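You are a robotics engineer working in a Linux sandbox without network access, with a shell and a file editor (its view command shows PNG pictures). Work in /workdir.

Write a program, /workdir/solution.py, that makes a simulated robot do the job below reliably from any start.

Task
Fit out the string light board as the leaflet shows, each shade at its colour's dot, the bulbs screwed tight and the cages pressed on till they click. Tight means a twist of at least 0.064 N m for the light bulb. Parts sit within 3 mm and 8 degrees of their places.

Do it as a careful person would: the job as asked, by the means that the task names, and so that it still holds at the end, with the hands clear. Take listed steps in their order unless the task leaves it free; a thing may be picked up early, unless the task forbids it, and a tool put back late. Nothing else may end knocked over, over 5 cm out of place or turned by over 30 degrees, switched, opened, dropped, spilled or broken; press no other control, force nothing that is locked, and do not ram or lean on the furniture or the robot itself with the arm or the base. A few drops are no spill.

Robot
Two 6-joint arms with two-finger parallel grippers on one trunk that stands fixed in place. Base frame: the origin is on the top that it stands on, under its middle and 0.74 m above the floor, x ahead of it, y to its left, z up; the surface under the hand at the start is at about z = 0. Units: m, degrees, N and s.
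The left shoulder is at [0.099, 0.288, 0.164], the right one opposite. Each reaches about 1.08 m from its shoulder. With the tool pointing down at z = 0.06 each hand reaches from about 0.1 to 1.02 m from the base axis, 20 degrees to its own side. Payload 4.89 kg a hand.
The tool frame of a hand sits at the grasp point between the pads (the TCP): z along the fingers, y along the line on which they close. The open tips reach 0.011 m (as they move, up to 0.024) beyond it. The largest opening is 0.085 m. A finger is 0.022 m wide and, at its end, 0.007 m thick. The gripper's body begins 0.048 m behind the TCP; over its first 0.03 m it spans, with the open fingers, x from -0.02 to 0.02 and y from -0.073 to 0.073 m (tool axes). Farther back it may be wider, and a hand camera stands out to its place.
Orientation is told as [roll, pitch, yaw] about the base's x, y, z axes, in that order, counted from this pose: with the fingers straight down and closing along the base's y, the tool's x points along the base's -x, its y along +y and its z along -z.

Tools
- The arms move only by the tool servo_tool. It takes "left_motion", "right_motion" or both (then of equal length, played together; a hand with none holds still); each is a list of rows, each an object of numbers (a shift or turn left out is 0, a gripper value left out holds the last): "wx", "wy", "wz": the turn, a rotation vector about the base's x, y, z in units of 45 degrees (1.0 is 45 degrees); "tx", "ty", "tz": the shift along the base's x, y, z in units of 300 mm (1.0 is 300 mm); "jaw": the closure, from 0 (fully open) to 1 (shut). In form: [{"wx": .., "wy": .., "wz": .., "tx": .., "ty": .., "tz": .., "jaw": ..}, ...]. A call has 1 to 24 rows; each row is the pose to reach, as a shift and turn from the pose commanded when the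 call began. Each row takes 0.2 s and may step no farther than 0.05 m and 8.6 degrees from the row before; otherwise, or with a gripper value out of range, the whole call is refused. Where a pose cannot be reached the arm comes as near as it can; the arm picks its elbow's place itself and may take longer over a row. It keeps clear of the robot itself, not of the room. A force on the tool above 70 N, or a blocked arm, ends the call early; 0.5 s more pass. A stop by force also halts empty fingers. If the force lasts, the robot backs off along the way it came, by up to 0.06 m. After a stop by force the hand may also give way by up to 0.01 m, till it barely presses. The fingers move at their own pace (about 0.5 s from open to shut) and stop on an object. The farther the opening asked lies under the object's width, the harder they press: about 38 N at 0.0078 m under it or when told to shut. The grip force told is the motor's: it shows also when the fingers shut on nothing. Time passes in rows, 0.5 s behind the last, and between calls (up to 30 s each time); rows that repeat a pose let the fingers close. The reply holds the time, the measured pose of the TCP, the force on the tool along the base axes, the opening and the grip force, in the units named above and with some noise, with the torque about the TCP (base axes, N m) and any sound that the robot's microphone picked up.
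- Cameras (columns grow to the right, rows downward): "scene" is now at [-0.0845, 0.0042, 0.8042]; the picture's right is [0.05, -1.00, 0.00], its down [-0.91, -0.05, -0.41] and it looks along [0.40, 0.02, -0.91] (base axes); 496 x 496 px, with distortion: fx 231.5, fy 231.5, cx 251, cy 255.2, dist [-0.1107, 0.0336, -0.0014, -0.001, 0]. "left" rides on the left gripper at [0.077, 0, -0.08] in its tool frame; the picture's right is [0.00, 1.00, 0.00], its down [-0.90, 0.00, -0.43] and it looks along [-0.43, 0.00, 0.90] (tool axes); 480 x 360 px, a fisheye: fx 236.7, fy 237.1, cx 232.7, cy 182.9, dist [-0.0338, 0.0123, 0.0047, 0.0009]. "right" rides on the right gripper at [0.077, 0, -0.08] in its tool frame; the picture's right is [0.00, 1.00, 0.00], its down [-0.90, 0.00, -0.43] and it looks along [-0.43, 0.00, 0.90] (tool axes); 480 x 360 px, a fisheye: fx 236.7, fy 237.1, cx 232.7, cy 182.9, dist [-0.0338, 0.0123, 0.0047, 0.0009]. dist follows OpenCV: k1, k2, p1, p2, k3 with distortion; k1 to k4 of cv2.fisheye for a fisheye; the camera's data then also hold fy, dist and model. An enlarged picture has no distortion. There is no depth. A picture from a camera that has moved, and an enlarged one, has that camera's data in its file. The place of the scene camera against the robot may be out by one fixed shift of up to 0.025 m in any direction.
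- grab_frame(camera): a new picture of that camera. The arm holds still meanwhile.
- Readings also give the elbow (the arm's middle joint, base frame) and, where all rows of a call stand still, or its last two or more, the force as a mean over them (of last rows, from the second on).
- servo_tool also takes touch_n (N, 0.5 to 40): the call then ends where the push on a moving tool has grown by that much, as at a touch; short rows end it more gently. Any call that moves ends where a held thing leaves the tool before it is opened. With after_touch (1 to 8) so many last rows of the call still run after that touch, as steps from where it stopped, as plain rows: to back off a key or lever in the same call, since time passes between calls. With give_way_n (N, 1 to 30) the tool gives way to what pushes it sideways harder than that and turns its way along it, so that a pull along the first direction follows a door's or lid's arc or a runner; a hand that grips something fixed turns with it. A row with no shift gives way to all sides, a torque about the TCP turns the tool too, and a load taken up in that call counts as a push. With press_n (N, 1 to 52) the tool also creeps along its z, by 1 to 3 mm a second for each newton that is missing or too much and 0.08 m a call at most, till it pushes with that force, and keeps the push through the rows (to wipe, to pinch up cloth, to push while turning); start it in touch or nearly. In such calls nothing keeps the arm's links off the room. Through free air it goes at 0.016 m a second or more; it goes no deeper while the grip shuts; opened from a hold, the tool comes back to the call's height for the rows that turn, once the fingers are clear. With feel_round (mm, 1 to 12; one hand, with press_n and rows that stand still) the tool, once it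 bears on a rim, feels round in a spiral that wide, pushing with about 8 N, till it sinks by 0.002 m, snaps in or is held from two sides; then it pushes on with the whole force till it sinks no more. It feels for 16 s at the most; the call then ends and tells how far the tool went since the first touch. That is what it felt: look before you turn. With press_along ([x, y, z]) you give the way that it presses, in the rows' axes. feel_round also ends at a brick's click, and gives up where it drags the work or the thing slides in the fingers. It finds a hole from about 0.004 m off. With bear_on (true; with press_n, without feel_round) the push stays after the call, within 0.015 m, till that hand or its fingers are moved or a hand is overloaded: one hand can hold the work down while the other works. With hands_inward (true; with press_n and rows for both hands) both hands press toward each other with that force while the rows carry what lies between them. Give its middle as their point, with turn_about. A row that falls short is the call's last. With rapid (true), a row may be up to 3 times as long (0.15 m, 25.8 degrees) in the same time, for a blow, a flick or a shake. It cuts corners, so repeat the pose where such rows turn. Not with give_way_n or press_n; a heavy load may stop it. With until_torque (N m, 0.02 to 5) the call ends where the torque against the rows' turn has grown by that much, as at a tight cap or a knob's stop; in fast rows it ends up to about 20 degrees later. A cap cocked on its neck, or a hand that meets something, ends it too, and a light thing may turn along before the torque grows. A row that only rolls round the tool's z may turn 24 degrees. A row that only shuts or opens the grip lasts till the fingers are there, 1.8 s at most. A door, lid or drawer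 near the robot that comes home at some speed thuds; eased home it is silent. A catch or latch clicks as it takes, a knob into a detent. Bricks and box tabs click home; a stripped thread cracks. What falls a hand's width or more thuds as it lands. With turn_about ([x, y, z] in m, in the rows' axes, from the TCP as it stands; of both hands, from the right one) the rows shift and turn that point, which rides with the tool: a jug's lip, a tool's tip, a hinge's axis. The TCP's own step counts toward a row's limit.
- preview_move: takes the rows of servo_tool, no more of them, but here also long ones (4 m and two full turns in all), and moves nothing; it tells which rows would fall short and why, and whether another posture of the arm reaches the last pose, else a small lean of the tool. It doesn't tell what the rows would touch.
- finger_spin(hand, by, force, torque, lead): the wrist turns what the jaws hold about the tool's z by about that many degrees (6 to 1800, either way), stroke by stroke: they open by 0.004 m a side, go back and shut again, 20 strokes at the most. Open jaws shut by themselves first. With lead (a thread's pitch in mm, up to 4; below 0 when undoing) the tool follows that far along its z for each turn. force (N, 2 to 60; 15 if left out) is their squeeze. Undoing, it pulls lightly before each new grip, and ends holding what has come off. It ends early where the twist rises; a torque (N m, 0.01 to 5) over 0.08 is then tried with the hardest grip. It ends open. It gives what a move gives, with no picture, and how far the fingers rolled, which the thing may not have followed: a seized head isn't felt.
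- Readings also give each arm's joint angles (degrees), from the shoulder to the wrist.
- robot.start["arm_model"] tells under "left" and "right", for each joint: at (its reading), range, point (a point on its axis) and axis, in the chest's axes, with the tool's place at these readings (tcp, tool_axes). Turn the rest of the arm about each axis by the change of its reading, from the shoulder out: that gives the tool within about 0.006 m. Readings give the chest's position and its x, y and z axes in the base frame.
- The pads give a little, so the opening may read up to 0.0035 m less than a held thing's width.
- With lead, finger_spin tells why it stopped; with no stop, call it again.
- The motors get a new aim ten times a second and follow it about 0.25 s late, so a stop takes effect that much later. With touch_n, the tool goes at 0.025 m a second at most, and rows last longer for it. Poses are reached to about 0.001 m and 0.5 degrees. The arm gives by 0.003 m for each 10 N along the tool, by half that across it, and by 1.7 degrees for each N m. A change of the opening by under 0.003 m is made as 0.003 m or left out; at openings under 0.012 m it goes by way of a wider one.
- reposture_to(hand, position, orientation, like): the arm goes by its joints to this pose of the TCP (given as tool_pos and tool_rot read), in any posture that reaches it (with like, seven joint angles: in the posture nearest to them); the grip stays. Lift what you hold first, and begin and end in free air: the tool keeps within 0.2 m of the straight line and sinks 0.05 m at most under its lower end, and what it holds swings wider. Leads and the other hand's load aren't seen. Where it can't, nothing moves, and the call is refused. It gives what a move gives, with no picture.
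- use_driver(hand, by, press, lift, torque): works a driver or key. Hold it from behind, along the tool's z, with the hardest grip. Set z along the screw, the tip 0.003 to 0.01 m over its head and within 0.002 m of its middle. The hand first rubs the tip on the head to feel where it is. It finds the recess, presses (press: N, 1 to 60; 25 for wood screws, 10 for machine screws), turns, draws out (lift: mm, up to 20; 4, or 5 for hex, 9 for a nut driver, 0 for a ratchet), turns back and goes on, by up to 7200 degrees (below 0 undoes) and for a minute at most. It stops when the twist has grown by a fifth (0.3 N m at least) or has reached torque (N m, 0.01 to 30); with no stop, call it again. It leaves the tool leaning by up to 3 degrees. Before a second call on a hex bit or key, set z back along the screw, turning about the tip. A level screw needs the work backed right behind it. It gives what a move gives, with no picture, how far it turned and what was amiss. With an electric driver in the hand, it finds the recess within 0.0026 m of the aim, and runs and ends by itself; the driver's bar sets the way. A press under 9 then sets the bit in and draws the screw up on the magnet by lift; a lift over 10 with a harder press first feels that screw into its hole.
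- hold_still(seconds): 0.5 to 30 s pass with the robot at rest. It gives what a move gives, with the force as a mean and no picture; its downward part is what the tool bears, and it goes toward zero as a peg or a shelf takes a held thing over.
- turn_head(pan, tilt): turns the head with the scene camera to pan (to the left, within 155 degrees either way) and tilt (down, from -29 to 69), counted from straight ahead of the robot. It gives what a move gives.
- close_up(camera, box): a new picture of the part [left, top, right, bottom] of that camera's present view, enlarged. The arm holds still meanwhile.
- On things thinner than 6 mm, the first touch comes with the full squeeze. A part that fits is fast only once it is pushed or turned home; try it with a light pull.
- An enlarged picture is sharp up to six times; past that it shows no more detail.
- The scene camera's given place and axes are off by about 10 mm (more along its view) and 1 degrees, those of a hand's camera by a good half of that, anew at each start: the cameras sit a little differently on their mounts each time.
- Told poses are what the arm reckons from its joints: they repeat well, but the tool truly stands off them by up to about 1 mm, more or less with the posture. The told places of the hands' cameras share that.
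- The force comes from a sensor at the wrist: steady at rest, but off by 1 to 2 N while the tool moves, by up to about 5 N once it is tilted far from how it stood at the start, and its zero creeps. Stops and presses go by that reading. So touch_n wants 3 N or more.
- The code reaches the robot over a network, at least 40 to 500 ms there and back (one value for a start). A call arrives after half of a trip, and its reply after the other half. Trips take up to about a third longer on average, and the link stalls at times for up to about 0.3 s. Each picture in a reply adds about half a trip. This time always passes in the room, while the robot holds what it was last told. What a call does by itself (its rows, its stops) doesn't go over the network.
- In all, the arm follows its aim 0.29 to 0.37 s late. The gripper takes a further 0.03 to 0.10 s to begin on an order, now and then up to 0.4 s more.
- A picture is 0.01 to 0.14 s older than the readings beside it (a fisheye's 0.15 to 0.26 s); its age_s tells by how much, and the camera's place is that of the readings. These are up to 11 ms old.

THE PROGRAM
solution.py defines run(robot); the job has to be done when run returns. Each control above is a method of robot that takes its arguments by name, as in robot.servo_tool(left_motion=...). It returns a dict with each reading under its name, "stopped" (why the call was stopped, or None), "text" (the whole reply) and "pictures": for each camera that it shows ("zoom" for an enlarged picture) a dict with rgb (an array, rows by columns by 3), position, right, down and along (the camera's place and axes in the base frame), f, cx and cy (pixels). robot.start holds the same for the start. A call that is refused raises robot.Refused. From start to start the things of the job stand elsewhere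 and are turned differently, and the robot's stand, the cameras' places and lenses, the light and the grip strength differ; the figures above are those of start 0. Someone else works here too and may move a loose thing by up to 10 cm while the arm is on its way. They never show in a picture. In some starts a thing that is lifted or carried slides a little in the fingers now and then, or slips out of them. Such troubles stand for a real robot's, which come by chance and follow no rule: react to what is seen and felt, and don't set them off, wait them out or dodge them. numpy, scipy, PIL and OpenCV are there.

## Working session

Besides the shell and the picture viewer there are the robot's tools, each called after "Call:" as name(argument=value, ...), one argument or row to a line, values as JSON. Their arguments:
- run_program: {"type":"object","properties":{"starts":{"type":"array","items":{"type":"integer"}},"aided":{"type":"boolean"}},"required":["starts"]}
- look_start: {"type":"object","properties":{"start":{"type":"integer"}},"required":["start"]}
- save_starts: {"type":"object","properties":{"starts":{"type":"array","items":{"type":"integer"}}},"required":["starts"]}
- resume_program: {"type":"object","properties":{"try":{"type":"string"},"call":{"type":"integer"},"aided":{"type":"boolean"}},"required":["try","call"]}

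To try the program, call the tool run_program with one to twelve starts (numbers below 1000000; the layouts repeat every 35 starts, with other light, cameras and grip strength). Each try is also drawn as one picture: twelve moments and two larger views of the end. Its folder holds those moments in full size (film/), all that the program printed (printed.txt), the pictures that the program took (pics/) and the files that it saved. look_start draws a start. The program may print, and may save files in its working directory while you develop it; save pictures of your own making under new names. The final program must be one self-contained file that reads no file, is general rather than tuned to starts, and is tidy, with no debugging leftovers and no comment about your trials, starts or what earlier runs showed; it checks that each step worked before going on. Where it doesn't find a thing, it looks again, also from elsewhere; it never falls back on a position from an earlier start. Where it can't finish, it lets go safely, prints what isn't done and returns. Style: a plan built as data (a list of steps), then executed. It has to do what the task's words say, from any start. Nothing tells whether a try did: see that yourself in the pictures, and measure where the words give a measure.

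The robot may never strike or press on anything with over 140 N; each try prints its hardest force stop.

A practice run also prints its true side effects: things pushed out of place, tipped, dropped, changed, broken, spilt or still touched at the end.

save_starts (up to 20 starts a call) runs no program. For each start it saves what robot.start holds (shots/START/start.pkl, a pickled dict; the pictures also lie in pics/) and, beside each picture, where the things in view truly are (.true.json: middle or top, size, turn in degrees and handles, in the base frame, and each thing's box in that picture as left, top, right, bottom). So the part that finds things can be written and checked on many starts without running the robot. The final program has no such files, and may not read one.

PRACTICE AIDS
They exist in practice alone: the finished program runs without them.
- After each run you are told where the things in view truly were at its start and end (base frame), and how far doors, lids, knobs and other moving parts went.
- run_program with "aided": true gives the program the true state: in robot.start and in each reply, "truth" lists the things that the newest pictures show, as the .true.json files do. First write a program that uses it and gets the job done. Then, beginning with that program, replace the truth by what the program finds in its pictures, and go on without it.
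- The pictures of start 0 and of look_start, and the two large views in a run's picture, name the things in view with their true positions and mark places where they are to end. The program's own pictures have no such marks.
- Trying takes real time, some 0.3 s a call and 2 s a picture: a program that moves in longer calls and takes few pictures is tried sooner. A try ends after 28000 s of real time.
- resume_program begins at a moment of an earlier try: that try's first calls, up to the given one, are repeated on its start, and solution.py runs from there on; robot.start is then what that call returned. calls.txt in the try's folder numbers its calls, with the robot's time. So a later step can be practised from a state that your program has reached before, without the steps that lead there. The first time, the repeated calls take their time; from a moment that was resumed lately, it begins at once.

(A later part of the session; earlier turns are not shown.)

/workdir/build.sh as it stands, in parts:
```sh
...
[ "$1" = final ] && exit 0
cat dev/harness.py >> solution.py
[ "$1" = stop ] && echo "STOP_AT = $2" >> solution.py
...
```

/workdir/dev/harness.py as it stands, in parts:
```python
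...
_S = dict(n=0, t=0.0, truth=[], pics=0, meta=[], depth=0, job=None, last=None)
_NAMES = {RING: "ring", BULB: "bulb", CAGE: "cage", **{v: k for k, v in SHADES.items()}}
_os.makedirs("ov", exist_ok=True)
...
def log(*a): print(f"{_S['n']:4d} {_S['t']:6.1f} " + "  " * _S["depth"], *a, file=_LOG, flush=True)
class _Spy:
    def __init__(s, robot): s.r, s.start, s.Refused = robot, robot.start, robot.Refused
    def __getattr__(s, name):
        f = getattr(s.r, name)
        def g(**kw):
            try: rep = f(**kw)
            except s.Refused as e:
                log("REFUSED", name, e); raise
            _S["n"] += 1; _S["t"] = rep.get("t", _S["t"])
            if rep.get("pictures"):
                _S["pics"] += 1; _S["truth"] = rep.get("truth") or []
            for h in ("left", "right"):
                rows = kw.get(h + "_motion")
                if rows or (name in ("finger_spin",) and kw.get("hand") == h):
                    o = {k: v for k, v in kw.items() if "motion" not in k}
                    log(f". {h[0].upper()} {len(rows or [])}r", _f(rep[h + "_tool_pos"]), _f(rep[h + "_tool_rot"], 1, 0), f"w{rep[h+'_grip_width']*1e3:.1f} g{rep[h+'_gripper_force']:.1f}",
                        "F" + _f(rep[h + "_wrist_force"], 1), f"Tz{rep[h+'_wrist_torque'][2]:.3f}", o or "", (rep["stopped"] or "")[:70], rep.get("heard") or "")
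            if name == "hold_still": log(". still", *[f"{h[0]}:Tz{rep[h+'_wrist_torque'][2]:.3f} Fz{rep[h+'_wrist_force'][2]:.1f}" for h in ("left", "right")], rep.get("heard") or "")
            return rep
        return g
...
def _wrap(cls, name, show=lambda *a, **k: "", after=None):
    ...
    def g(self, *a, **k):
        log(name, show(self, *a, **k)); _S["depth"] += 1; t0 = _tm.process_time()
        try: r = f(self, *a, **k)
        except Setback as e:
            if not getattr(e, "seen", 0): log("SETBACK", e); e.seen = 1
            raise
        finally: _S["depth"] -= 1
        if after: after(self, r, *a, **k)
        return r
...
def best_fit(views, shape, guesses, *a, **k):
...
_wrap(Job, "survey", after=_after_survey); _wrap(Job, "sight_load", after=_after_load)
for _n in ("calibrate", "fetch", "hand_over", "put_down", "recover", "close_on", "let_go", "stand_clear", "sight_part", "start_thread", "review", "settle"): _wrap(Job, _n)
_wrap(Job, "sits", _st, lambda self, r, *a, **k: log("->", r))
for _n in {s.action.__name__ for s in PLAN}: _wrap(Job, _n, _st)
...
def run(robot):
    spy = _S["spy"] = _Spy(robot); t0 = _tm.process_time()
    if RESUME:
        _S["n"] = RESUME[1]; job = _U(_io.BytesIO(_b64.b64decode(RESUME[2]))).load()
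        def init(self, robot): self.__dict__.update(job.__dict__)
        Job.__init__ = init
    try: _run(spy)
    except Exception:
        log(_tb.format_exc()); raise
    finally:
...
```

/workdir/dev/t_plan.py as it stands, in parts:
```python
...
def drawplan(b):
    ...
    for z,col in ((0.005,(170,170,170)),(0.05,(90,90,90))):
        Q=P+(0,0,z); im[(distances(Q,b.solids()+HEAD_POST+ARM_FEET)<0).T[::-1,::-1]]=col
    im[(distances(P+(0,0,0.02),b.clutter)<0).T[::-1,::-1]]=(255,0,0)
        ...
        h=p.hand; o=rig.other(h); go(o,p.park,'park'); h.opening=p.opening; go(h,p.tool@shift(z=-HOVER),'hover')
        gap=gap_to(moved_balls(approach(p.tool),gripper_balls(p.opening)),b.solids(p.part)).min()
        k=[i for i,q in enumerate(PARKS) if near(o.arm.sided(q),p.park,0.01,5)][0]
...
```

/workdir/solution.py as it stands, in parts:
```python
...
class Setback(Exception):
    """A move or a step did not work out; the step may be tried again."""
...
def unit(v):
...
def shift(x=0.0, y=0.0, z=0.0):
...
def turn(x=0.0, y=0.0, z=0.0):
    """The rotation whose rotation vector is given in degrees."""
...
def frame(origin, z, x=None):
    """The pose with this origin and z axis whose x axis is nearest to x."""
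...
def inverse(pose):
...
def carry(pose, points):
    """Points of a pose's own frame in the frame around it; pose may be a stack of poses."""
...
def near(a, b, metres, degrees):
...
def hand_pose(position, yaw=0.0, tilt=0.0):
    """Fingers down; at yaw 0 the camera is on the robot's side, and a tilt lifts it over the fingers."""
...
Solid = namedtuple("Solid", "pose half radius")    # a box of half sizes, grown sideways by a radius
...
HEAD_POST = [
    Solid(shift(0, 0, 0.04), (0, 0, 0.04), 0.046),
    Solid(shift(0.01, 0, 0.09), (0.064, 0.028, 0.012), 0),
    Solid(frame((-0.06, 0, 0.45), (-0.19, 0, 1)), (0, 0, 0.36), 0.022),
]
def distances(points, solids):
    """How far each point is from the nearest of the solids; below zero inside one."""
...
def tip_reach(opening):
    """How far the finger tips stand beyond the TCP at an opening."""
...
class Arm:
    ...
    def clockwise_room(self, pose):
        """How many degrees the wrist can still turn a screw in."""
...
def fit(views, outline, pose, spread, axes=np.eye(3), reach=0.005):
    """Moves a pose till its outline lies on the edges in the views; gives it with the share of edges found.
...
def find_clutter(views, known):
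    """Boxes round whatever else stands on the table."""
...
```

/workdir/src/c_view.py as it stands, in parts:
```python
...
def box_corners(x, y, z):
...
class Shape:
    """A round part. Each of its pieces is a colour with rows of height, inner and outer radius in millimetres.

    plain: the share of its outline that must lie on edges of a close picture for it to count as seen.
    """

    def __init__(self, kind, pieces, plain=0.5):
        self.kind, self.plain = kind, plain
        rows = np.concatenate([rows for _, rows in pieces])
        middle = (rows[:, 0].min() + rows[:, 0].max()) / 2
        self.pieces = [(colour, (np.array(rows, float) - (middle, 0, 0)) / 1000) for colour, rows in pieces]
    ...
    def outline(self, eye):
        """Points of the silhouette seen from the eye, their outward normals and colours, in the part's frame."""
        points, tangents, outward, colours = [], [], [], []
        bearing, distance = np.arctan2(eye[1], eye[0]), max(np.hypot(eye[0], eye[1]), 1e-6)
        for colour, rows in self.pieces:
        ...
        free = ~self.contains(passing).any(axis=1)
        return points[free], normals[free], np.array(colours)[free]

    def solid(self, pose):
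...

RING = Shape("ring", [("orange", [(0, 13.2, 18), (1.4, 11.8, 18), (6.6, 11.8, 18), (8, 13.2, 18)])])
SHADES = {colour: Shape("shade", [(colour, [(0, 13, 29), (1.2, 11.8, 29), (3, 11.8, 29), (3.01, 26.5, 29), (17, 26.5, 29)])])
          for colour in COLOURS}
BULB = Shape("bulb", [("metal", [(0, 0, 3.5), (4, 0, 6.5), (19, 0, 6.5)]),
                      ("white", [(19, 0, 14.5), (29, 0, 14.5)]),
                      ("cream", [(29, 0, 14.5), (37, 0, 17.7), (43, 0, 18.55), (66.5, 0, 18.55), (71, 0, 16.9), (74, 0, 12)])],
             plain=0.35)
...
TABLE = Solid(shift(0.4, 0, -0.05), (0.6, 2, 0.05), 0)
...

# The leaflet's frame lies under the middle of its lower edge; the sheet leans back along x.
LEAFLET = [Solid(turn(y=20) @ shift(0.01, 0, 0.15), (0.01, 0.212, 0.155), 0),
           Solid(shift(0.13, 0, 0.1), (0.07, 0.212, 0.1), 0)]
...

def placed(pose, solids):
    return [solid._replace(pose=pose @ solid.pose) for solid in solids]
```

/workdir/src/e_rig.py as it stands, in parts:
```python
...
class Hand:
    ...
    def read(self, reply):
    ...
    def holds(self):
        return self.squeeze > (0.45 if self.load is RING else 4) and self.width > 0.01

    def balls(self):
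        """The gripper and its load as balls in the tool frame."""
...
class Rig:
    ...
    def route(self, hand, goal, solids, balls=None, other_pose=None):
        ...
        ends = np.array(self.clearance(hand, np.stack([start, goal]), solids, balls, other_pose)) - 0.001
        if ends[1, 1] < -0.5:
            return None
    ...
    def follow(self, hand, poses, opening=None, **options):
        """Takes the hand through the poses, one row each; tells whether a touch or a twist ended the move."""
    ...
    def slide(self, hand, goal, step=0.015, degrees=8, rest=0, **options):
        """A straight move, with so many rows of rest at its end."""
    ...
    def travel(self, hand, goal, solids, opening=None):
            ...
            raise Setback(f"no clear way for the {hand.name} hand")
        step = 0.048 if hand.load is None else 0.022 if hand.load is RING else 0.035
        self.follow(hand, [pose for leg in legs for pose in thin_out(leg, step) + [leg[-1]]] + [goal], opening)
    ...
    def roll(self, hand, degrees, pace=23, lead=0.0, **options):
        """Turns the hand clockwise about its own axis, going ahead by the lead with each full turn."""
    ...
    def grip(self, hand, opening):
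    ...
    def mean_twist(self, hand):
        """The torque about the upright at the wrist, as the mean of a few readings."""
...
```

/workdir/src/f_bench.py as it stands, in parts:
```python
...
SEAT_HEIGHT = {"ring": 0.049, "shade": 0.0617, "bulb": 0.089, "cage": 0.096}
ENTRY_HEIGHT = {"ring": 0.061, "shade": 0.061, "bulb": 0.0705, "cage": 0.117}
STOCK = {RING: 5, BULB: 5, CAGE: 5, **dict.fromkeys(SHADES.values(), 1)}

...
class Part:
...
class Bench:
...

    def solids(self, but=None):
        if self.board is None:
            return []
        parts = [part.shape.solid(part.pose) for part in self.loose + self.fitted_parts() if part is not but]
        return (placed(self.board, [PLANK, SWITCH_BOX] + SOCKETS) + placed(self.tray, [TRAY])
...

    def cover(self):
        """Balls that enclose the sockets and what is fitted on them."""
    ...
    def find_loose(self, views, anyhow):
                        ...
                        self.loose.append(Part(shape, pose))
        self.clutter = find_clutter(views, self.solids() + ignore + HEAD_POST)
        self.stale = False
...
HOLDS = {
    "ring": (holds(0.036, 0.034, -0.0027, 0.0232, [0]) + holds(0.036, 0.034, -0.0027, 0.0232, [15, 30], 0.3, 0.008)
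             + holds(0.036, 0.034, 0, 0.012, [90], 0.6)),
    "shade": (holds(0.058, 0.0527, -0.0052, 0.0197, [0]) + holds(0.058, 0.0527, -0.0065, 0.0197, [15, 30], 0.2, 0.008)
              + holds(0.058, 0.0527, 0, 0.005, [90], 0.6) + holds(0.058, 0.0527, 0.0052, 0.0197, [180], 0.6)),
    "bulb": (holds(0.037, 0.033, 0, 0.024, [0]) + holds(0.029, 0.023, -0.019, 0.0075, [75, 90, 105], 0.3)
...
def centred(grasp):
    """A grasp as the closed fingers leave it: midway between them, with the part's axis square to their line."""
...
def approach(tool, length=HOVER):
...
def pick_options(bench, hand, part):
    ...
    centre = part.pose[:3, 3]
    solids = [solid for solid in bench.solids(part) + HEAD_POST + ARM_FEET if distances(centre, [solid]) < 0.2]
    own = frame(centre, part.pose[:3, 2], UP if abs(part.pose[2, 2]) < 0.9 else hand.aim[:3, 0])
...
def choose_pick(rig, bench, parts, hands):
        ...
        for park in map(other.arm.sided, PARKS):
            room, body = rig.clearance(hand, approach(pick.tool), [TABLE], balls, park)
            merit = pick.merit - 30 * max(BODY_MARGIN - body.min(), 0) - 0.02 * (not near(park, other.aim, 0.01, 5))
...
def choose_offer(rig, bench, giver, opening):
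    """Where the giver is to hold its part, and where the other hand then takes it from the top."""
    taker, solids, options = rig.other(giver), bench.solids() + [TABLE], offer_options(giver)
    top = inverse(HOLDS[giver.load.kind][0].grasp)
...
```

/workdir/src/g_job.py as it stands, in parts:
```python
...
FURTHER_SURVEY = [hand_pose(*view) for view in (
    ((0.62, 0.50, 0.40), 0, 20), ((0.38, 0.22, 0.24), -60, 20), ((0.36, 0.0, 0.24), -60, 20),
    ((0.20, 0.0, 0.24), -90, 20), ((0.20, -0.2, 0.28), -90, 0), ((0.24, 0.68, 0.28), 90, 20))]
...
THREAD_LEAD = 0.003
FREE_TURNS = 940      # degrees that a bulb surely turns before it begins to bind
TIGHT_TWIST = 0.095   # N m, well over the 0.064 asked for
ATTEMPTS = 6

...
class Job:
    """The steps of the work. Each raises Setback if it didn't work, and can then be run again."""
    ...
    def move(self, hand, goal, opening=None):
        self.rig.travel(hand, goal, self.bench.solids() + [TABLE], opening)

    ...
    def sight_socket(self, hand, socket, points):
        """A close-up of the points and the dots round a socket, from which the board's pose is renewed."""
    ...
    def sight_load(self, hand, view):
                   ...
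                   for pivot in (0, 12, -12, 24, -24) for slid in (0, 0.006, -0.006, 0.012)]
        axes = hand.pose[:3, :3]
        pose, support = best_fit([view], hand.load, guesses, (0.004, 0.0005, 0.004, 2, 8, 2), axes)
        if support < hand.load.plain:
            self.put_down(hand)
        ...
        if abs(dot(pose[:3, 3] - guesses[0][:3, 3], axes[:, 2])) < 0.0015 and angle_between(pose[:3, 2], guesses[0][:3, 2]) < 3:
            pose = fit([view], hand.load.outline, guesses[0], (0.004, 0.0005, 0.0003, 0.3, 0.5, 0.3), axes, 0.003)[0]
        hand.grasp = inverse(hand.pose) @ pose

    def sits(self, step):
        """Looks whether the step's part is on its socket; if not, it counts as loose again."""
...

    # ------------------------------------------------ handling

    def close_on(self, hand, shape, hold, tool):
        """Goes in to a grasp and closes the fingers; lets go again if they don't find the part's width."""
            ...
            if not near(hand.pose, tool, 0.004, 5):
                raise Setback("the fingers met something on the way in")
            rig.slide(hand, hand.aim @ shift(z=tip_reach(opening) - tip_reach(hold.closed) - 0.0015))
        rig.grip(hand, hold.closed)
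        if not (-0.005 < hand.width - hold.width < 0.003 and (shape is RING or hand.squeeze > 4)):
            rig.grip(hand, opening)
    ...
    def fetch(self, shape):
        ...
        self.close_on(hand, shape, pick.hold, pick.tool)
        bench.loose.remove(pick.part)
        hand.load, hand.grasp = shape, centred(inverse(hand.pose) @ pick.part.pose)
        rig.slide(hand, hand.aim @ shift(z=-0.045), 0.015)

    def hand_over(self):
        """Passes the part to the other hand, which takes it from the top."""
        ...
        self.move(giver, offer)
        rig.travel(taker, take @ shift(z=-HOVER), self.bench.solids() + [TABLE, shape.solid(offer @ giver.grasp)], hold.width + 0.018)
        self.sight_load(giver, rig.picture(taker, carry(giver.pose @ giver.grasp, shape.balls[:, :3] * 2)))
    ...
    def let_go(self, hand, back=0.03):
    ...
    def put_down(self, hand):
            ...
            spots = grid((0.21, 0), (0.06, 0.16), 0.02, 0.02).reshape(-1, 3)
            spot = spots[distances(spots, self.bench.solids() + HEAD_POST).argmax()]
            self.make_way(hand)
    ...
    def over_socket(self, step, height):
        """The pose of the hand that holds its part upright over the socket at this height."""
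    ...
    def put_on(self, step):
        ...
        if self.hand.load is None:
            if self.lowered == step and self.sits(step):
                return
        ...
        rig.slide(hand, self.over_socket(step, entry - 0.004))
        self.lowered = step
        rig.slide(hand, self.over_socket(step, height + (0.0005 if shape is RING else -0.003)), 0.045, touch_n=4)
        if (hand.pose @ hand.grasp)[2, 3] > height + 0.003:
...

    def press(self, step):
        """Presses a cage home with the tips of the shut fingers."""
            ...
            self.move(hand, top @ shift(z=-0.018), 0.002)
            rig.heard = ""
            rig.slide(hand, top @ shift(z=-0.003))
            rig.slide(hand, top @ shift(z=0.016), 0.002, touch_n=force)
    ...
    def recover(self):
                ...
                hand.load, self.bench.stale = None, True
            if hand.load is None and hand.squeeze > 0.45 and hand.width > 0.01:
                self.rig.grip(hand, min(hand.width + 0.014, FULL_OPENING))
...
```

View /tmp/m.png

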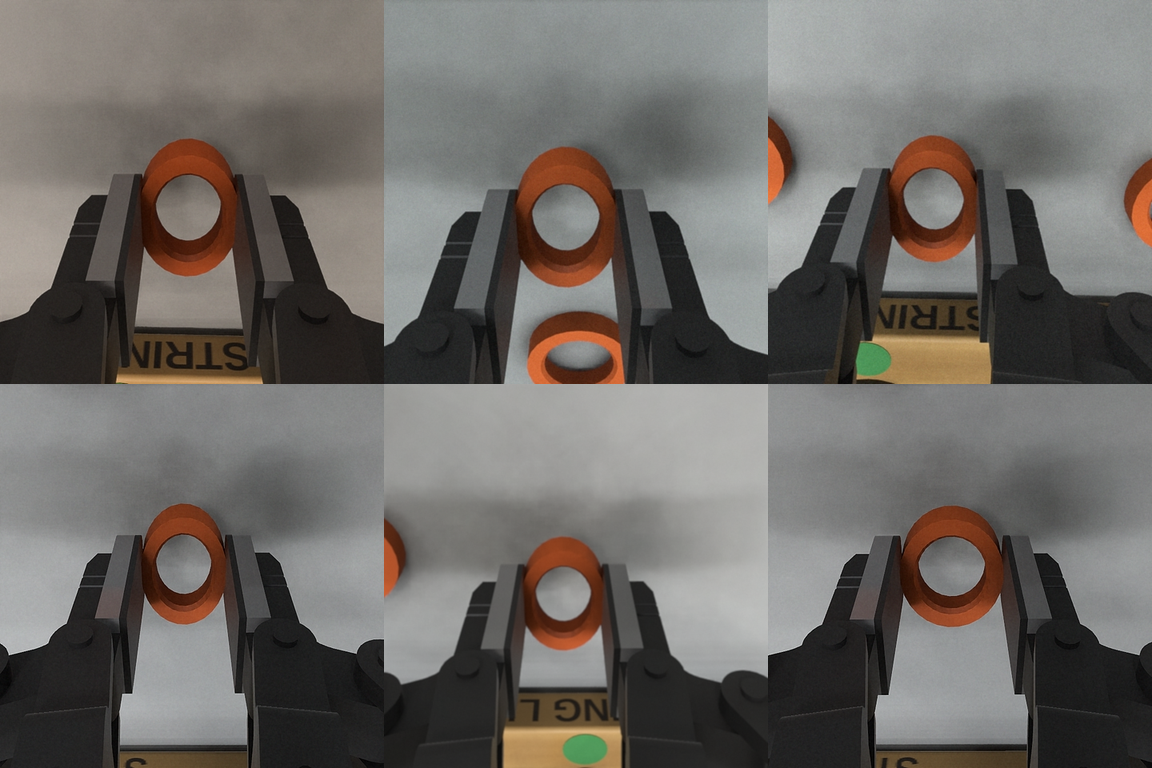

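```bash
cd /workdir; cat > /tmp/ed.py <<'E'
import re
def sub(p,a,b,n=1):
    s=open('/workdir/'+p).read(); assert s.count(a)>=1,(p,a); assert n==0 or s.count(a)==n,(p,a,s.count(a)); open('/workdir/'+p,'w').write(s.replace(a,b))
def between(p,a,b,new):
    s=open('/workdir/'+p).read(); i=s.index(a); j=s.index(b,i); open('/workdir/'+p,'w').write(s[:i]+new+s[j:])
E
cat > /tmp/e1.py <<'E'
exec(open('/tmp/ed.py').read())
c='src/c_view.py'
sub(c,'''    plain: the share of its outline that must lie on edges of a close picture for it to count as seen.
    """

    def __init__(self, kind, pieces, plain=0.5):
        self.kind, self.plain = kind, plain
''','''    plain: the share of its outline that must lie on edges of a close picture for it to count as seen.
    squash: the share of its width along y that the outline has.
    """

    def __init__(self, kind, pieces, plain=0.5, squash=1.0):
        self.kind, self.plain, self.scale = kind, plain, np.array([1, squash, 1])
''')
sub(c,'''        points, tangents, outward, colours = [], [], [], []
''','''        points, tangents, outward, colours, eye = [], [], [], [], eye / self.scale
''')
sub(c,"return points[free], normals[free], np.array(colours)[free]","return points[free] * self.scale, unit(normals[free] / self.scale), np.array(colours)[free]")
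sub(c,'''RING = Shape("ring", [("orange", [(0, 13.2, 18), (1.4, 11.8, 18), (6.6, 11.8, 18), (8, 13.2, 18)])])
''','''RING_PIECES = [("orange", [(0, 13.2, 18), (1.4, 11.8, 18), (6.6, 11.8, 18), (8, 13.2, 18)])]
RING, HELD_RING = Shape("ring", RING_PIECES), Shape("ring", RING_PIECES, squash=0.63)
''')
sub(c,'''# The leaflet's frame lies under the middle of its lower edge; the sheet leans back along x.
''','''# The leaflet's frame lies under the middle of its lower edge; the sheet leans back along x, before the wall.
LEAFLET_TO_WALL, NEAREST_WALL = 0.19, 0.66
''')
sub(c,'''def placed(pose, solids):''','''def wall_at(x):
    return Solid(shift(x + 0.5), (0.5, 2, 2), 0)


def placed(pose, solids):''')
f='src/f_bench.py'
sub(f,'''    def solids(self, but=None):
        if self.board is None:
            return []
''','''    def bounds(self):
        return [TABLE, wall_at(NEAREST_WALL if self.leaflet is None else self.leaflet[0, 3] + LEAFLET_TO_WALL)]

    def things(self, but=None):
        """Everything on the table as solids."""
        if self.leaflet is None:
            return []
''')
sub(f,'''    def cover(self):''','''    def solids(self):
        return self.things() + self.bounds()

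    def cover(self):''')
sub(f,"find_clutter(views, self.solids() + ignore + HEAD_POST)","find_clutter(views, self.things() + self.bounds()[1:] + ignore + HEAD_POST)")
sub(f,"bench.solids(part) + HEAD_POST","bench.things(part) + HEAD_POST")
sub(f,"approach(pick.tool), [TABLE], balls, park)","approach(pick.tool), bench.bounds(), balls, park)")
sub(f,"bench.solids() + [TABLE], offer_options","bench.solids(), offer_options")
sub(f,'''    "ring": (holds(0.036, 0.034, -0.0027, 0.0232, [0]) + holds(0.036, 0.034, -0.0027, 0.0232, [15, 30], 0.3, 0.008)
             + holds(0.036, 0.034, 0, 0.012, [90], 0.6)),''','''    "ring": (holds(0.036, 0.022, -0.0027, 0.0239, [0]) + holds(0.036, 0.022, -0.0027, 0.0239, [15, 30], 0.3, 0.008)
             + holds(0.036, 0.022, 0, 0.012, [90], 0.6)),''')
sub(f,'''STOCK = {''','''TIGHT_HEIGHT = 0.080
STOCK = {''')
e='src/e_rig.py'
sub(e,"return self.squeeze > (0.45 if self.load is RING else 4) and self.width > 0.01","return self.squeeze > 0.8 and self.width > 0.01")
sub(e,"if ends[1, 1] < -0.5:","if ends[0, 1] < -0.004 or ends[1, 1] < -0.5:")
sub(e,"step = 0.048 if hand.load is None else 0.022 if hand.load is RING else 0.035","step = 0.048 if hand.load is None else 0.035")
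g='src/g_job.py'
sub(g,"((0.62, 0.50, 0.40), 0, 20)","((0.48, 0.50, 0.32), 0, 0)")
sub(g,"self.bench.solids() + [TABLE], opening)","self.bench.solids(), opening)")
sub(g,"self.bench.solids() + [TABLE, shape.solid(offer @ giver.grasp)]","self.bench.solids() + [shape.solid(offer @ giver.grasp)]")
sub(g,"distances(spots, self.bench.solids() + HEAD_POST)","distances(spots, self.bench.things() + HEAD_POST)")
sub(g,'''        axes = hand.pose[:3, :3]
        pose, support = best_fit([view], hand.load, guesses, (0.004, 0.0005, 0.004, 2, 8, 2), axes)
        if support < hand.load.plain:''','''        shape, axes = HELD_RING if hand.load is RING else hand.load, hand.pose[:3, :3]
        pose, support = best_fit([view], shape, guesses, (0.004, 0.0005, 0.004, 2, 8, 2), axes)
        if support < shape.plain:''')
sub(g,"fit([view], hand.load.outline, guesses[0]","fit([view], shape.outline, guesses[0]")
sub(g,'''                raise Setback("the fingers met something on the way in")''','''                tips = carry(hand.pose, box_corners((0,), (opening / 2 + 0.004, -opening / 2 - 0.004), (tip_reach(opening),)))
                self.bench.clutter += [Solid(shift(*tip), (0, 0, 0.001), 0.002) for tip in tips]
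                raise Setback("the fingers met something on the way in")''')
sub(g,"if not (-0.005 < hand.width - hold.width < 0.003 and (shape is RING or hand.squeeze > 4)):","if not (hand.holds() and (shape is RING or -0.005 < hand.width - hold.width < 0.003)):")
sub(g,'''        bench.loose.remove(pick.part)
        hand.load, hand.grasp = shape, centred(inverse(hand.pose) @ pick.part.pose)
        rig.slide(hand, hand.aim @ shift(z=-0.045), 0.015)
''','''        hand.load, hand.grasp = shape, centred(inverse(hand.pose) @ pick.part.pose)
        rig.slide(hand, hand.aim @ shift(z=-0.045), 0.015)
        bench.loose.remove(pick.part)
''')
between(g,'''    def sits(self, step):''','''    # ------------------------------------------------ handling''','''    def inspect(self, step, height):
        """A close-up of the place over the step's socket where its part is to be."""
        hand, bench, shape = self.hand, self.bench, step.shape
        self.move(hand, bench.seat(step.socket, SEAT_HEIGHT[shape.kind] + shape.half_length) @ hand_pose((0, 0, 0.05)))
        return self.sight_socket(hand, step.socket, carry(bench.seat(step.socket, height), shape.balls[:, :3] * 1.5))

    def sits(self, step, height):
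        """Looks whether the step's part is on its socket at this height; gives its pose as seen, too."""
        view, seat = self.inspect(step, height), self.bench.seat(step.socket, height)
        guesses = [seat @ shift(z=high) @ turn(*tilt) for high in (0, 0.008, 0.016)
                   for tilt in ((0, 0), (0, 25), (0, -25), (20, 0), (-20, 0))]
        pose, support = best_fit([view], step.shape, guesses, (0.001, 0.001, 0.006, 8, 8, 8))
        if support < 0.8 * step.shape.plain:
            return False, None
        return near(frame(pose[:3, 3], pose[:3, 2], seat[:3, 0]), seat, 0.0035, 9), pose

    def take_stock(self, step):
        """Notes whether the part that was lowered is fitted, lies loose on its socket or is gone."""
        height = SEAT_HEIGHT[step.shape.kind]
        seated, pose = self.sits(step, height)
        self.lowered = None
        if seated:
            self.bench.fitted[step.shape, step.socket] = height
        elif pose is not None:
            self.bench.loose.append(Part(step.shape, pose))
        else:
            self.bench.stale = True
        return seated

''')
sub(g,"if self.lowered == step and self.sits(step):","if self.lowered == step and self.take_stock(step):")
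between(g,'''        self.lowered = step
        rig.slide(hand, self.over_socket(step, height +''','''    def press(self''','''        self.lowered, rig.heard = step, ""
        if shape is RING:
            self.ease_ring(hand, step)
        else:
            rig.slide(hand, self.over_socket(step, height - 0.003), 0.045, touch_n=4)
            if (hand.pose @ hand.grasp)[2, 3] > height + 0.003:
                raise Setback(f"the {shape.kind} caught on the way down")
        hand.load = None
        if shape is BULB:
            self.start_thread(hand, step)
        self.let_go(hand)
        if not self.take_stock(step):
            raise Setback(f"the {shape.kind} doesn't sit on its socket")

    def ease_ring(self, hand, step):
        """Lets the squashed ring grow round on top of the neck, and leads it down."""
        on_neck, seated = (self.over_socket(step, z) for z in (0.0652, SEAT_HEIGHT["ring"] + 0.001))
        self.rig.slide(hand, on_neck)
        hand.load = None
        self.rig.grip(hand, 0.034)
        self.rig.slide(hand, seated, 0.003, touch_n=4)

    def start_thread(self, hand, step):
        """Turns the bulb a first bit about the socket's own axis."""
        axis = self.bench.seat(step.socket, 0)
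        angles = np.arange(7.5, min(hand.arm.clockwise_room(hand.aim), FIRST_TURN), 7.5)
        screws = [axis @ turn(z=-angle) @ shift(z=-THREAD_LEAD * angle / 360) @ inverse(axis) for angle in angles]
        self.rig.follow(hand, [screw @ hand.aim for screw in screws], until_torque=0.08)

    def tighten(self, step):
        """Screws a started bulb in, stroke by stroke, till the twist shows it tight."""
        rig, hand, bench, hold, key = self.rig, self.hand, self.bench, HOLDS["bulb"][0], (BULB, step.socket)
        bench.fitted[key] = min(bench.fitted[key], SEAT_HEIGHT["bulb"] - THREAD_LEAD * FIRST_TURN / 360)

        def wound_back():
            tool = bench.seat(step.socket, max(bench.fitted[key], TIGHT_HEIGHT)) @ inverse(hold.grasp)
            return tool @ turn(z=hand.arm.clockwise_room(tool) - STROKE)

        self.inspect(step, bench.fitted[key])
        self.move(hand, wound_back() @ shift(z=-0.05), hold.width + 0.012)
        slack = rig.mean_twist(hand)
        for _ in range(6):
            self.close_on(hand, BULB, hold, wound_back())
            if self.stroke(hand, key, slack):
                break
            rig.grip(hand, hold.width + 0.012)
            rig.roll(hand, hand.arm.clockwise_room(hand.aim) - STROKE)
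        else:
            raise Setback("the bulb turns without getting tight")
        self.let_go(hand)
        if not self.sits(step, TIGHT_HEIGHT)[0]:
            raise Setback("the bulb is tight, but not down in its socket")
        bench.fitted[key] = TIGHT_HEIGHT

    def stroke(self, hand, key, slack):
        """Turns the held bulb till it is tight or the wrist is at its end, gently where it may bind."""
        fitted, twist = self.bench.fitted, 0.0
        while twist < TIGHT_TWIST and (room := hand.arm.clockwise_room(hand.aim)) > 13:
            free = (fitted[key] - TIGHT_HEIGHT) / THREAD_LEAD * 360 - BINDING_TURN
            size = 3 if twist > 0.035 else np.clip(free, 12, room)
            self.rig.roll(hand, size, 23 if size > 12 else 6.5, THREAD_LEAD, until_torque=0.06)
            fitted[key] -= THREAD_LEAD * (room - hand.arm.clockwise_room(hand.aim)) / 360
            twist = (self.rig.mean_twist(hand) if hand.twist - slack > 0.08 else hand.twist) - slack
        return twist >= TIGHT_TWIST

''')
sub(g,'''            rig.heard = ""
            rig.slide(hand, top @ shift(z=-0.003))''','''            rig.slide(hand, top @ shift(z=-0.003))''')
between(g,"FREE_TURNS = 940","ATTEMPTS = 6",'''FIRST_TURN = 150      # degrees by which a bulb is started in its thread
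STROKE = 320          # degrees that the wrist turns with one grip
BINDING_TURN = 110    # degrees before its end from where a bulb is turned gently
TIGHT_TWIST = 0.10    # N m, well over the 0.064 asked for
''')
sub(g,"hand.load is None and hand.squeeze > 0.45 and hand.width > 0.01","hand.load is None and hand.holds()")
h='dev/harness.py'
sub(h,'_NAMES = {RING: "ring",','_NAMES = {RING: "ring", HELD_RING: "heldring",')
sub(h,'''            if not getattr(e, "seen", 0): log("SETBACK", e); e.seen = 1
''','''            if not getattr(e, "seen", 0):
                log("SETBACK", e); e.seen = 1; _S["setbacks"] = _S.get("setbacks", 0) + 1
                if _S["setbacks"] > MAX_SETBACKS or _S["t"] > MAX_T: raise _Abort()
''')
sub(h,'''class _Spy:''','''MAX_SETBACKS, MAX_T = 10, 1500
class _Abort(Exception): pass
class _Spy:''')
sub(h,'''    except Exception:
        log''','''    except _Abort: print("ABORTED")
    except Exception:
        log''')
sub(h,'"review", "settle")','"review", "settle", "ease_ring", "stroke", "inspect")')
sub(h,'''lambda self, r, *a, **k: log("->", r))''','''lambda self, r, *a, **k: log("->", r[0]))''')
E
python3 /tmp/e1.py; cat > dev/x_ease.py <<'E'
_V = [0]
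def _ease(self, hand, step):
    v = _V[0] % 5; _V[0] += 1; rig = self.rig; log("VARIANT", v)
    at = lambda z: self.over_socket(step, z)
    seated = at(0.050)
    rig.slide(hand, at(0.0652)); hand.load = None
    if v == 0: rig.grip(hand, 0.034)
    if v == 1:
        for w in (0.028, 0.031, 0.034): rig.follow(hand, [hand.aim], w)
    if v == 2:
        rig.follow(hand, [at(0.0645)], 0.029); rig.follow(hand, [at(0.0635)], 0.0325)
    if v == 3: rig.grip(hand, 0.037)
    if v == 4: rig.follow(hand, [at(0.0645), at(0.0635)], 0.0325)
    rig.slide(hand, seated, 0.003, touch_n=4)
Job.ease_ring = _ease
E
./build.sh; cat dev/x_ease.py >> solution.py; sed -i 's/b.solids(p.part)/b.things(p.part)/; s/distances(Q,b.solids()/distances(Q,b.things()/' dev/t_plan.py; python3 dev/t_plan.py 2 5 6 2>&1 | cut -c1-260
```

```text
start 2 missing [0, 0, 0, 0, 0, 0, 0, 0] clutter 13
 rR:21 rR:48 rR:37 rR:54 rRt29:110 sRt29:64 sR:24 sR:34 sLp2:43 sRp2:116 bRp2:20 bRp2:22 bRp2:22 bRp2:22 bRp2:11>11 cR:19 cL:18 cL:36>11 cR:137>10 cL:77>11  15s
start 5 missing [0, 0, 0, 0, 0, 0, 0, 0] clutter 13
 rR:27 rR:39 rR:43 rR:72 rR:43 sRt15:71 sR:53 sR:109 sL:169 sRp2:33 bRp2:21 bRp2:19 bRp2:22 bRp2:22 bRp2:22 cL:84 cL:52 cL:77>10 cR:51>11 cRt9:14>11  10s
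start 6 missing [0, 0, 0, 0, 0, 0, 0, 0] clutter 16
 rR:55 rR:34 rR:64 rR:26 rR:118 sLp2:27 sR:79 sRp2:49 sRp2:59 sLt29:28 bL:22 bR:22 bR:22 bLt14:0>11 bRt29:-2>11 cR:21>10 cL:18>11 cL:28>11 cR:55>11 cLt14:28>11  14s
```

Call:
run_program(
  starts=[0,2,4,7,9,6],
  aided=true,
)

```text
start 0: the program ran to its end; ended at 868 s after 440 calls; force stops 0; side effects: none; picture: runs/015_start0/film.png
truly, at the start (base frame, m): light board middle [0.338, 0.057, 0.031], turned -91.0 degrees; sealing ring middle [0.199, 0.174, 0.004], turned -112.0 degrees; red shade middle [0.198, -0.208, 0.009], turned -7.0 degrees; sealing ring middle [0.103, 0.125, 0.004], turned 17.0 degrees; yellow shade middle [0.142, 0.256, 0.009], turned 106.0 degrees; sealing ring middle [0.233, 0.102, 0.004], turned -74.0 degrees; green shade middle [0.203, 0.369, 0.009], turned 36.0 degrees; sealing ring middle [0.103, 0.061, 0.004], turned -142.0 degrees; blue shade middle [0.218, -0.053, 0.009], turned 46.0 degrees; sealing ring middle [0.14, -0.003, 0.004], turned -78.0 degrees; pink shade middle [0.292, 0.47, 0.009], turned -51.0 degrees; light bulb middle [0.441, 0.149, 0.044], turned -92.0 degrees; bulb cage middle [0.315, 0.335, 0.038], turned -90.0 degrees; light bulb middle [0.439, 0.091, 0.044], turned -92.0 degrees; bulb cage middle [0.457, 0.383, 0.025], turned 37.0 degrees; light bulb middle [0.437, 0.033, 0.044], turned -92.0 degrees
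truly, at the end (base frame, m): light board middle [0.338, 0.057, 0.031], turned -91.0 degrees; sealing ring middle [0.341, 0.227, 0.057], turned -115.0 degrees; red shade middle [0.198, -0.208, 0.009], turned -7.0 degrees; sealing ring middle [0.384, -0.016, 0.017], turned 127.0 degrees; yellow shade middle [0.142, 0.256, 0.009], turned 106.0 degrees; sealing ring middle [0.34, 0.227, 0.049], turned 89.0 degrees; green shade middle [0.203, 0.369, 0.009], turned 36.0 degrees; sealing ring middle [0.338, 0.07, 0.049], turned -48.0 degrees; blue shade middle [0.218, -0.053, 0.009], turned 46.0 degrees; sealing ring middle [0.34, 0.148, 0.049], turned 45.0 degrees; pink shade middle [0.292, 0.47, 0.009], turned -51.0 degrees; light bulb middle [0.441, 0.149, 0.044], turned -92.0 degrees; bulb cage middle [0.315, 0.335, 0.038], turned -90.0 degrees; light bulb middle [0.439, 0.091, 0.044], turned -92.0 degrees; bulb cage middle [0.457, 0.383, 0.025], turned 37.0 degrees; light bulb middle [0.437, 0.033, 0.044], turned -92.0 degrees
put_on: the ring doesn't sit on its socket
put_on: stopped in row 1 (left hand): the held thing left the tool; the commanded pose is now the measured one
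put_on: the ring doesn't sit on its socket
put_on: the ring is not where it was seen
put_on: the ring doesn't sit on its socket
put_on: the ring doesn't sit on its socket
put_on: the ring doesn't sit on its socket
put_on: stopped in row 3 (left hand): the held thing left the tool; the commanded pose is now the measured one
put_on: the ring is not where it was seen
put_on: the ring is not where it was seen
ABORTED
calls 440 t 867 pics 158 cpu 211

start 2: the program ran to its end; ended at 831 s after 368 calls; force stops 0; side effects: sl seal0 is still touched; picture: runs/015_start2/film.png
truly, at the start (base frame, m): light board middle [0.37, -0.07, 0.031], turned -90.0 degrees; sealing ring middle [0.103, -0.017, 0.004], turned -71.0 degrees; red shade middle [0.23, -0.425, 0.009], turned 158.0 degrees; sealing ring middle [0.194, -0.031, 0.004], turned -128.0 degrees; yellow shade middle [0.207, 0.159, 0.009], turned 95.0 degrees; sealing ring middle [0.27, -0.033, 0.004], turned 141.0 degrees; green shade middle [0.254, 0.236, 0.009], turned -87.0 degrees; sealing ring middle [0.274, -0.13, 0.004], turned 16.0 degrees; blue shade middle [0.24, -0.275, 0.009], turned -110.0 degrees; sealing ring middle [0.182, -0.118, 0.004], turned -82.0 degrees; pink shade middle [0.128, 0.266, 0.009], turned -111.0 degrees; light bulb middle [0.469, 0.101, 0.019], turned 158.0 degrees; bulb cage middle [0.365, 0.235, 0.038], turned -90.0 degrees; light bulb middle [0.468, -0.029, 0.044], turned -89.0 degrees; bulb cage middle [0.343, 0.301, 0.025], turned 176.0 degrees; light bulb middle [0.469, -0.087, 0.044], turned -89.0 degrees
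truly, at the end (base frame, m): light board middle [0.37, -0.07, 0.031], turned -90.0 degrees; sealing ring middle [0.378, -0.135, 0.087], turned -157.0 degrees; red shade middle [0.23, -0.425, 0.009], turned 158.0 degrees; sealing ring middle [0.37, 0.021, 0.049], turned -133.0 degrees; yellow shade middle [0.207, 0.159, 0.009], turned 95.0 degrees; sealing ring middle [0.371, 0.099, 0.049], turned -45.0 degrees; green shade middle [0.254, 0.236, 0.009], turned -87.0 degrees; sealing ring middle [0.373, -0.056, 0.058], turned 27.0 degrees; blue shade middle [0.24, -0.275, 0.009], turned -110.0 degrees; sealing ring middle [0.369, -0.134, 0.049], turned -18.0 degrees; pink shade middle [0.128, 0.266, 0.009], turned -111.0 degrees; light bulb middle [0.469, 0.101, 0.019], turned 158.0 degrees; bulb cage middle [0.365, 0.235, 0.038], turned -90.0 degrees; light bulb middle [0.468, -0.029, 0.044], turned -89.0 degrees; bulb cage middle [0.343, 0.301, 0.025], turned 176.0 degrees; light bulb middle [0.469, -0.087, 0.044], turned -89.0 degrees
put_on: the ring doesn't sit on its socket
put_on: the right arm can't make way
put_on: the right arm can't make way
put_on: the right arm can't make way
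put_on: the right arm can't make way
put_on: the right arm can't make way
put_on: the ring doesn't sit on its socket
put_on: the part is not in the fingers as it was taken
put_on: the ring doesn't stay put in the fingers
put_on: the ring doesn't sit on its socket
ABORTED
calls 368 t 831 pics 126 cpu 165

start 4: the program ran to its end; ended at 392 s after 198 calls; force stops 0; side effects: sl seal3 is still touched; picture: runs/015_start4/film.png
truly, at the start (base frame, m): light board middle [0.357, -0.029, 0.031], turned -91.0 degrees; sealing ring middle [0.099, 0.047, 0.004], turned -99.0 degrees; red shade middle [0.188, -0.369, 0.009], turned 14.0 degrees; sealing ring middle [0.17, 0.075, 0.004], turned -164.0 degrees; yellow shade middle [0.207, 0.198, 0.009], turned -153.0 degrees; sealing ring middle [0.272, 0.089, 0.004], turned -106.0 degrees; green shade middle [0.207, 0.325, 0.009], turned 169.0 degrees; sealing ring middle [0.259, 0.007, 0.004], turned 170.0 degrees; blue shade middle [0.228, -0.234, 0.009], turned 171.0 degrees; sealing ring middle [0.258, -0.054, 0.004], turned -167.0 degrees; pink shade middle [0.385, 0.401, 0.009], turned -35.0 degrees; light bulb middle [0.475, 0.152, 0.044], turned -88.0 degrees; bulb cage middle [0.325, 0.279, 0.025], turned 132.0 degrees; light bulb middle [0.477, 0.094, 0.044], turned -88.0 degrees; bulb cage middle [0.548, 0.361, 0.025], turned 133.0 degrees; light bulb middle [0.479, 0.036, 0.044], turned -88.0 degrees
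truly, at the end (base frame, m): light board middle [0.357, -0.029, 0.031], turned -91.0 degrees; sealing ring middle [0.099, 0.047, 0.004], turned -99.0 degrees; red shade middle [0.188, -0.369, 0.009], turned 14.0 degrees; sealing ring middle [0.149, -0.12, 0.004], turned -158.0 degrees; yellow shade middle [0.207, 0.198, 0.009], turned -153.0 degrees; sealing ring middle [0.362, 0.142, 0.058], turned 72.0 degrees; green shade middle [0.207, 0.325, 0.009], turned 169.0 degrees; sealing ring middle [0.307, 0.065, 0.209], turned 161.0 degrees; blue shade middle [0.228, -0.234, 0.009], turned 171.0 degrees; sealing ring middle [0.363, 0.063, 0.058], turned -112.0 degrees; pink shade middle [0.385, 0.401, 0.009], turned -35.0 degrees; light bulb middle [0.475, 0.152, 0.044], turned -88.0 degrees; bulb cage middle [0.325, 0.279, 0.025], turned 132.0 degrees; light bulb middle [0.477, 0.094, 0.044], turned -88.0 degrees; bulb cage middle [0.548, 0.361, 0.025], turned 133.0 degrees; light bulb middle [0.479, 0.036, 0.044], turned -88.0 degrees
put_on: stopped in row 1 (left hand): the held thing left the tool; the commanded pose is now the measured one
put_on: the ring doesn't sit on its socket
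put_on: the right arm can't make way
put_on: the right arm can't make way
put_on: the right arm can't make way
put_on: the right arm can't make way
put_on: the ring doesn't sit on its socket
put_on: the left arm can't make way
put_on: the left arm can't make way
put_on: the left arm can't make way
ABORTED
calls 198 t 392 pics 66 cpu 72

start 7: the program ran to its end; ended at 1031 s after 478 calls; force stops 0; side effects: sl seal0 is still touched; sl seal2 is still touched; picture: runs/015_start7/film.png
truly, at the start (base frame, m): light board middle [0.358, -0.074, 0.031], turned -91.0 degrees; sealing ring middle [0.14, -0.027, 0.004], turned -90.0 degrees; red shade middle [0.268, -0.42, 0.009], turned -141.0 degrees; sealing ring middle [0.208, -0.003, 0.004], turned -93.0 degrees; yellow shade middle [0.23, 0.146, 0.009], turned 175.0 degrees; sealing ring middle [0.262, -0.112, 0.004], turned -143.0 degrees; green shade middle [0.136, 0.27, 0.009], turned -78.0 degrees; sealing ring middle [0.181, -0.094, 0.004], turned 169.0 degrees; blue shade middle [0.247, -0.291, 0.009], turned 172.0 degrees; sealing ring middle [0.231, -0.202, 0.004], turned -32.0 degrees; pink shade middle [0.201, 0.362, 0.009], turned -77.0 degrees; light bulb middle [0.449, 0.057, 0.044], turned -81.0 degrees; bulb cage middle [0.293, 0.26, 0.025], turned -40.0 degrees; light bulb middle [0.458, -0.001, 0.044], turned -81.0 degrees; bulb cage middle [0.419, 0.246, 0.025], turned 94.0 degrees; light bulb middle [0.466, -0.058, 0.044], turned -81.0 degrees
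truly, at the end (base frame, m): light board middle [0.358, -0.074, 0.031], turned -91.0 degrees; sealing ring middle [0.372, -0.061, 0.063], turned 66.0 degrees; red shade middle [0.268, -0.42, 0.009], turned -141.0 degrees; sealing ring middle [0.359, 0.096, 0.049], turned 74.0 degrees; yellow shade middle [0.23, 0.146, 0.009], turned 175.0 degrees; sealing ring middle [0.362, -0.06, 0.073], turned 147.0 degrees; green shade middle [0.136, 0.27, 0.009], turned -78.0 degrees; sealing ring middle [0.36, 0.019, 0.056], turned 174.0 degrees; blue shade middle [0.247, -0.291, 0.009], turned 172.0 degrees; sealing ring middle [0.375, -0.061, 0.048], turned 60.0 degrees; pink shade middle [0.201, 0.362, 0.009], turned -77.0 degrees; light bulb middle [0.449, 0.057, 0.044], turned -81.0 degrees; bulb cage middle [0.293, 0.26, 0.025], turned -40.0 degrees; light bulb middle [0.458, -0.001, 0.044], turned -81.0 degrees; bulb cage middle [0.419, 0.246, 0.025], turned 94.0 degrees; light bulb middle [0.466, -0.058, 0.044], turned -81.0 degrees
put_on: the ring doesn't sit on its socket
put_on: the right arm can't make way
put_on: the right arm can't make way
put_on: the right arm can't make way
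put_on: the right arm can't make way
put_on: the right arm can't make way
put_on: the ring doesn't sit on its socket
put_on: the ring doesn't sit on its socket
put_on: the part is not in the fingers as it was taken
put_on: the part is not in the fingers as it was taken
ABORTED
calls 478 t 1031 pics 177 cpu 259

start 9: the program ran to its end; ended at 637 s after 301 calls; force stops 0; side effects: none; picture: runs/015_start9/film.png
truly, at the start (base frame, m): light board middle [0.37, -0.07, 0.031], turned -90.0 degrees; sealing ring middle [0.272, 0.081, 0.004], turned 171.0 degrees; red shade middle [0.224, -0.402, 0.009], turned 56.0 degrees; sealing ring middle [0.139, -0.077, 0.004], turned 154.0 degrees; yellow shade middle [0.17, 0.146, 0.009], turned -42.0 degrees; sealing ring middle [0.265, -0.063, 0.004], turned -26.0 degrees; green shade middle [0.299, 0.273, 0.009], turned 178.0 degrees; sealing ring middle [0.265, -0.137, 0.004], turned -95.0 degrees; blue shade middle [0.167, -0.273, 0.009], turned 3.0 degrees; sealing ring middle [0.275, -0.238, 0.004], turned 139.0 degrees; pink shade middle [0.131, 0.302, 0.009], turned 180.0 degrees; light bulb middle [0.47, 0.114, 0.019], turned -1.0 degrees; bulb cage middle [0.39, 0.293, 0.025], turned 45.0 degrees; light bulb middle [0.467, -0.049, 0.044], turned -90.0 degrees; bulb cage middle [0.451, 0.385, 0.025], turned 10.0 degrees; light bulb middle [0.467, -0.107, 0.044], turned -90.0 degrees
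truly, at the end (base frame, m): light board middle [0.37, -0.068, 0.031], turned -90.0 degrees; sealing ring middle [0.37, 0.102, 0.049], turned -20.0 degrees; red shade middle [0.224, -0.402, 0.009], turned 56.0 degrees; sealing ring middle [0.188, -0.02, 0.004], turned 150.0 degrees; yellow shade middle [0.17, 0.146, 0.009], turned -42.0 degrees; sealing ring middle [0.373, 0.024, 0.058], turned -27.0 degrees; green shade middle [0.299, 0.273, 0.009], turned 178.0 degrees; sealing ring middle [0.146, -0.142, 0.004], turned -22.0 degrees; blue shade middle [0.167, -0.273, 0.009], turned 3.0 degrees; sealing ring middle [0.369, -0.048, 0.058], turned -162.0 degrees; pink shade middle [0.131, 0.302, 0.009], turned 180.0 degrees; light bulb middle [0.47, 0.114, 0.019], turned -1.0 degrees; bulb cage middle [0.39, 0.293, 0.025], turned 45.0 degrees; light bulb middle [0.467, -0.049, 0.044], turned -90.0 degrees; bulb cage middle [0.451, 0.385, 0.025], turned 10.0 degrees; light bulb middle [0.467, -0.107, 0.044], turned -90.0 degrees
put_on: stopped in row 3 (left hand): the held thing left the tool; the commanded pose is now the measured one
put_on: the ring doesn't sit on its socket
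put_on: the right arm can't make way
put_on: the right arm can't make way
put_on: the right arm can't make way
put_on: the right arm can't make way
put_on: the right arm can't make way
put_on: the ring doesn't sit on its socket
put_on: the part is not in the fingers as it was taken
put_on: the ring doesn't sit on its socket
ABORTED
calls 301 t 637 pics 98 cpu 119

start 6: the program ran to its end; ended at 752 s after 390 calls; force stops 0; side effects: sl seal4 is still touched; picture: runs/015_start6/film.png
truly, at the start (base frame, m): light board middle [0.37, 0.03, 0.031], turned -90.0 degrees; sealing ring middle [0.144, 0.12, 0.004], turned 145.0 degrees; red shade middle [0.241, -0.289, 0.009], turned 27.0 degrees; sealing ring middle [0.253, 0.069, 0.004], turned 103.0 degrees; yellow shade middle [0.148, 0.213, 0.009], turned 153.0 degrees; sealing ring middle [0.164, -0.001, 0.004], turned -88.0 degrees; green shade middle [0.228, 0.328, 0.009], turned -85.0 degrees; sealing ring middle [0.229, -0.032, 0.004], turned -43.0 degrees; blue shade middle [0.262, -0.146, 0.009], turned 140.0 degrees; sealing ring middle [0.141, -0.131, 0.004], turned 32.0 degrees; pink shade middle [0.223, 0.454, 0.009], turned 150.0 degrees; light bulb middle [0.454, 0.2, 0.019], turned -114.0 degrees; bulb cage middle [0.372, 0.33, 0.025], turned -93.0 degrees; light bulb middle [0.427, 0.077, 0.028], turned 100.0 degrees; bulb cage middle [0.358, 0.471, 0.025], turned -118.0 degrees; light bulb middle [0.482, 0.019, 0.044], turned -91.0 degrees
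truly, at the end (base frame, m): light board middle [0.37, 0.03, 0.031], turned -90.0 degrees; sealing ring middle [0.37, -0.032, 0.057], turned 146.0 degrees; red shade middle [0.241, -0.289, 0.009], turned 27.0 degrees; sealing ring middle [0.37, 0.2, 0.049], turned 45.0 degrees; yellow shade middle [0.148, 0.213, 0.009], turned 153.0 degrees; green shade middle [0.228, 0.328, 0.009], turned -85.0 degrees; sealing ring middle [0.37, 0.122, 0.049], turned -48.0 degrees; blue shade middle [0.262, -0.146, 0.009], turned 140.0 degrees; sealing ring middle [0.194, 0.051, 0.016], turned 88.0 degrees; pink shade middle [0.223, 0.454, 0.009], turned 150.0 degrees; light bulb middle [0.454, 0.2, 0.019], turned -114.0 degrees; bulb cage middle [0.372, 0.33, 0.025], turned -93.0 degrees; light bulb middle [0.427, 0.077, 0.028], turned 99.0 degrees; bulb cage middle [0.358, 0.471, 0.025], turned -118.0 degrees; light bulb middle [0.482, 0.019, 0.044], turned -91.0 degrees; bulb cage middle [0.577, 0.271, 0.025], turned 86.0 degrees
put_on: the fingers didn't find the ring
put_on: the ring is not where it was seen
put_on: the ring doesn't sit on its socket
put_on: the ring doesn't sit on its socket
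put_on: the ring is not where it was seen
put_on: no way to pass the part to the other hand
put_on: no way to pass the part to the other hand
put_on: no way to pass the part to the other hand
put_on: no way to pass the part to the other hand
put_on: the ring seems to lie differently at each look
ABORTED
calls 390 t 752 pics 140 cpu 190
```

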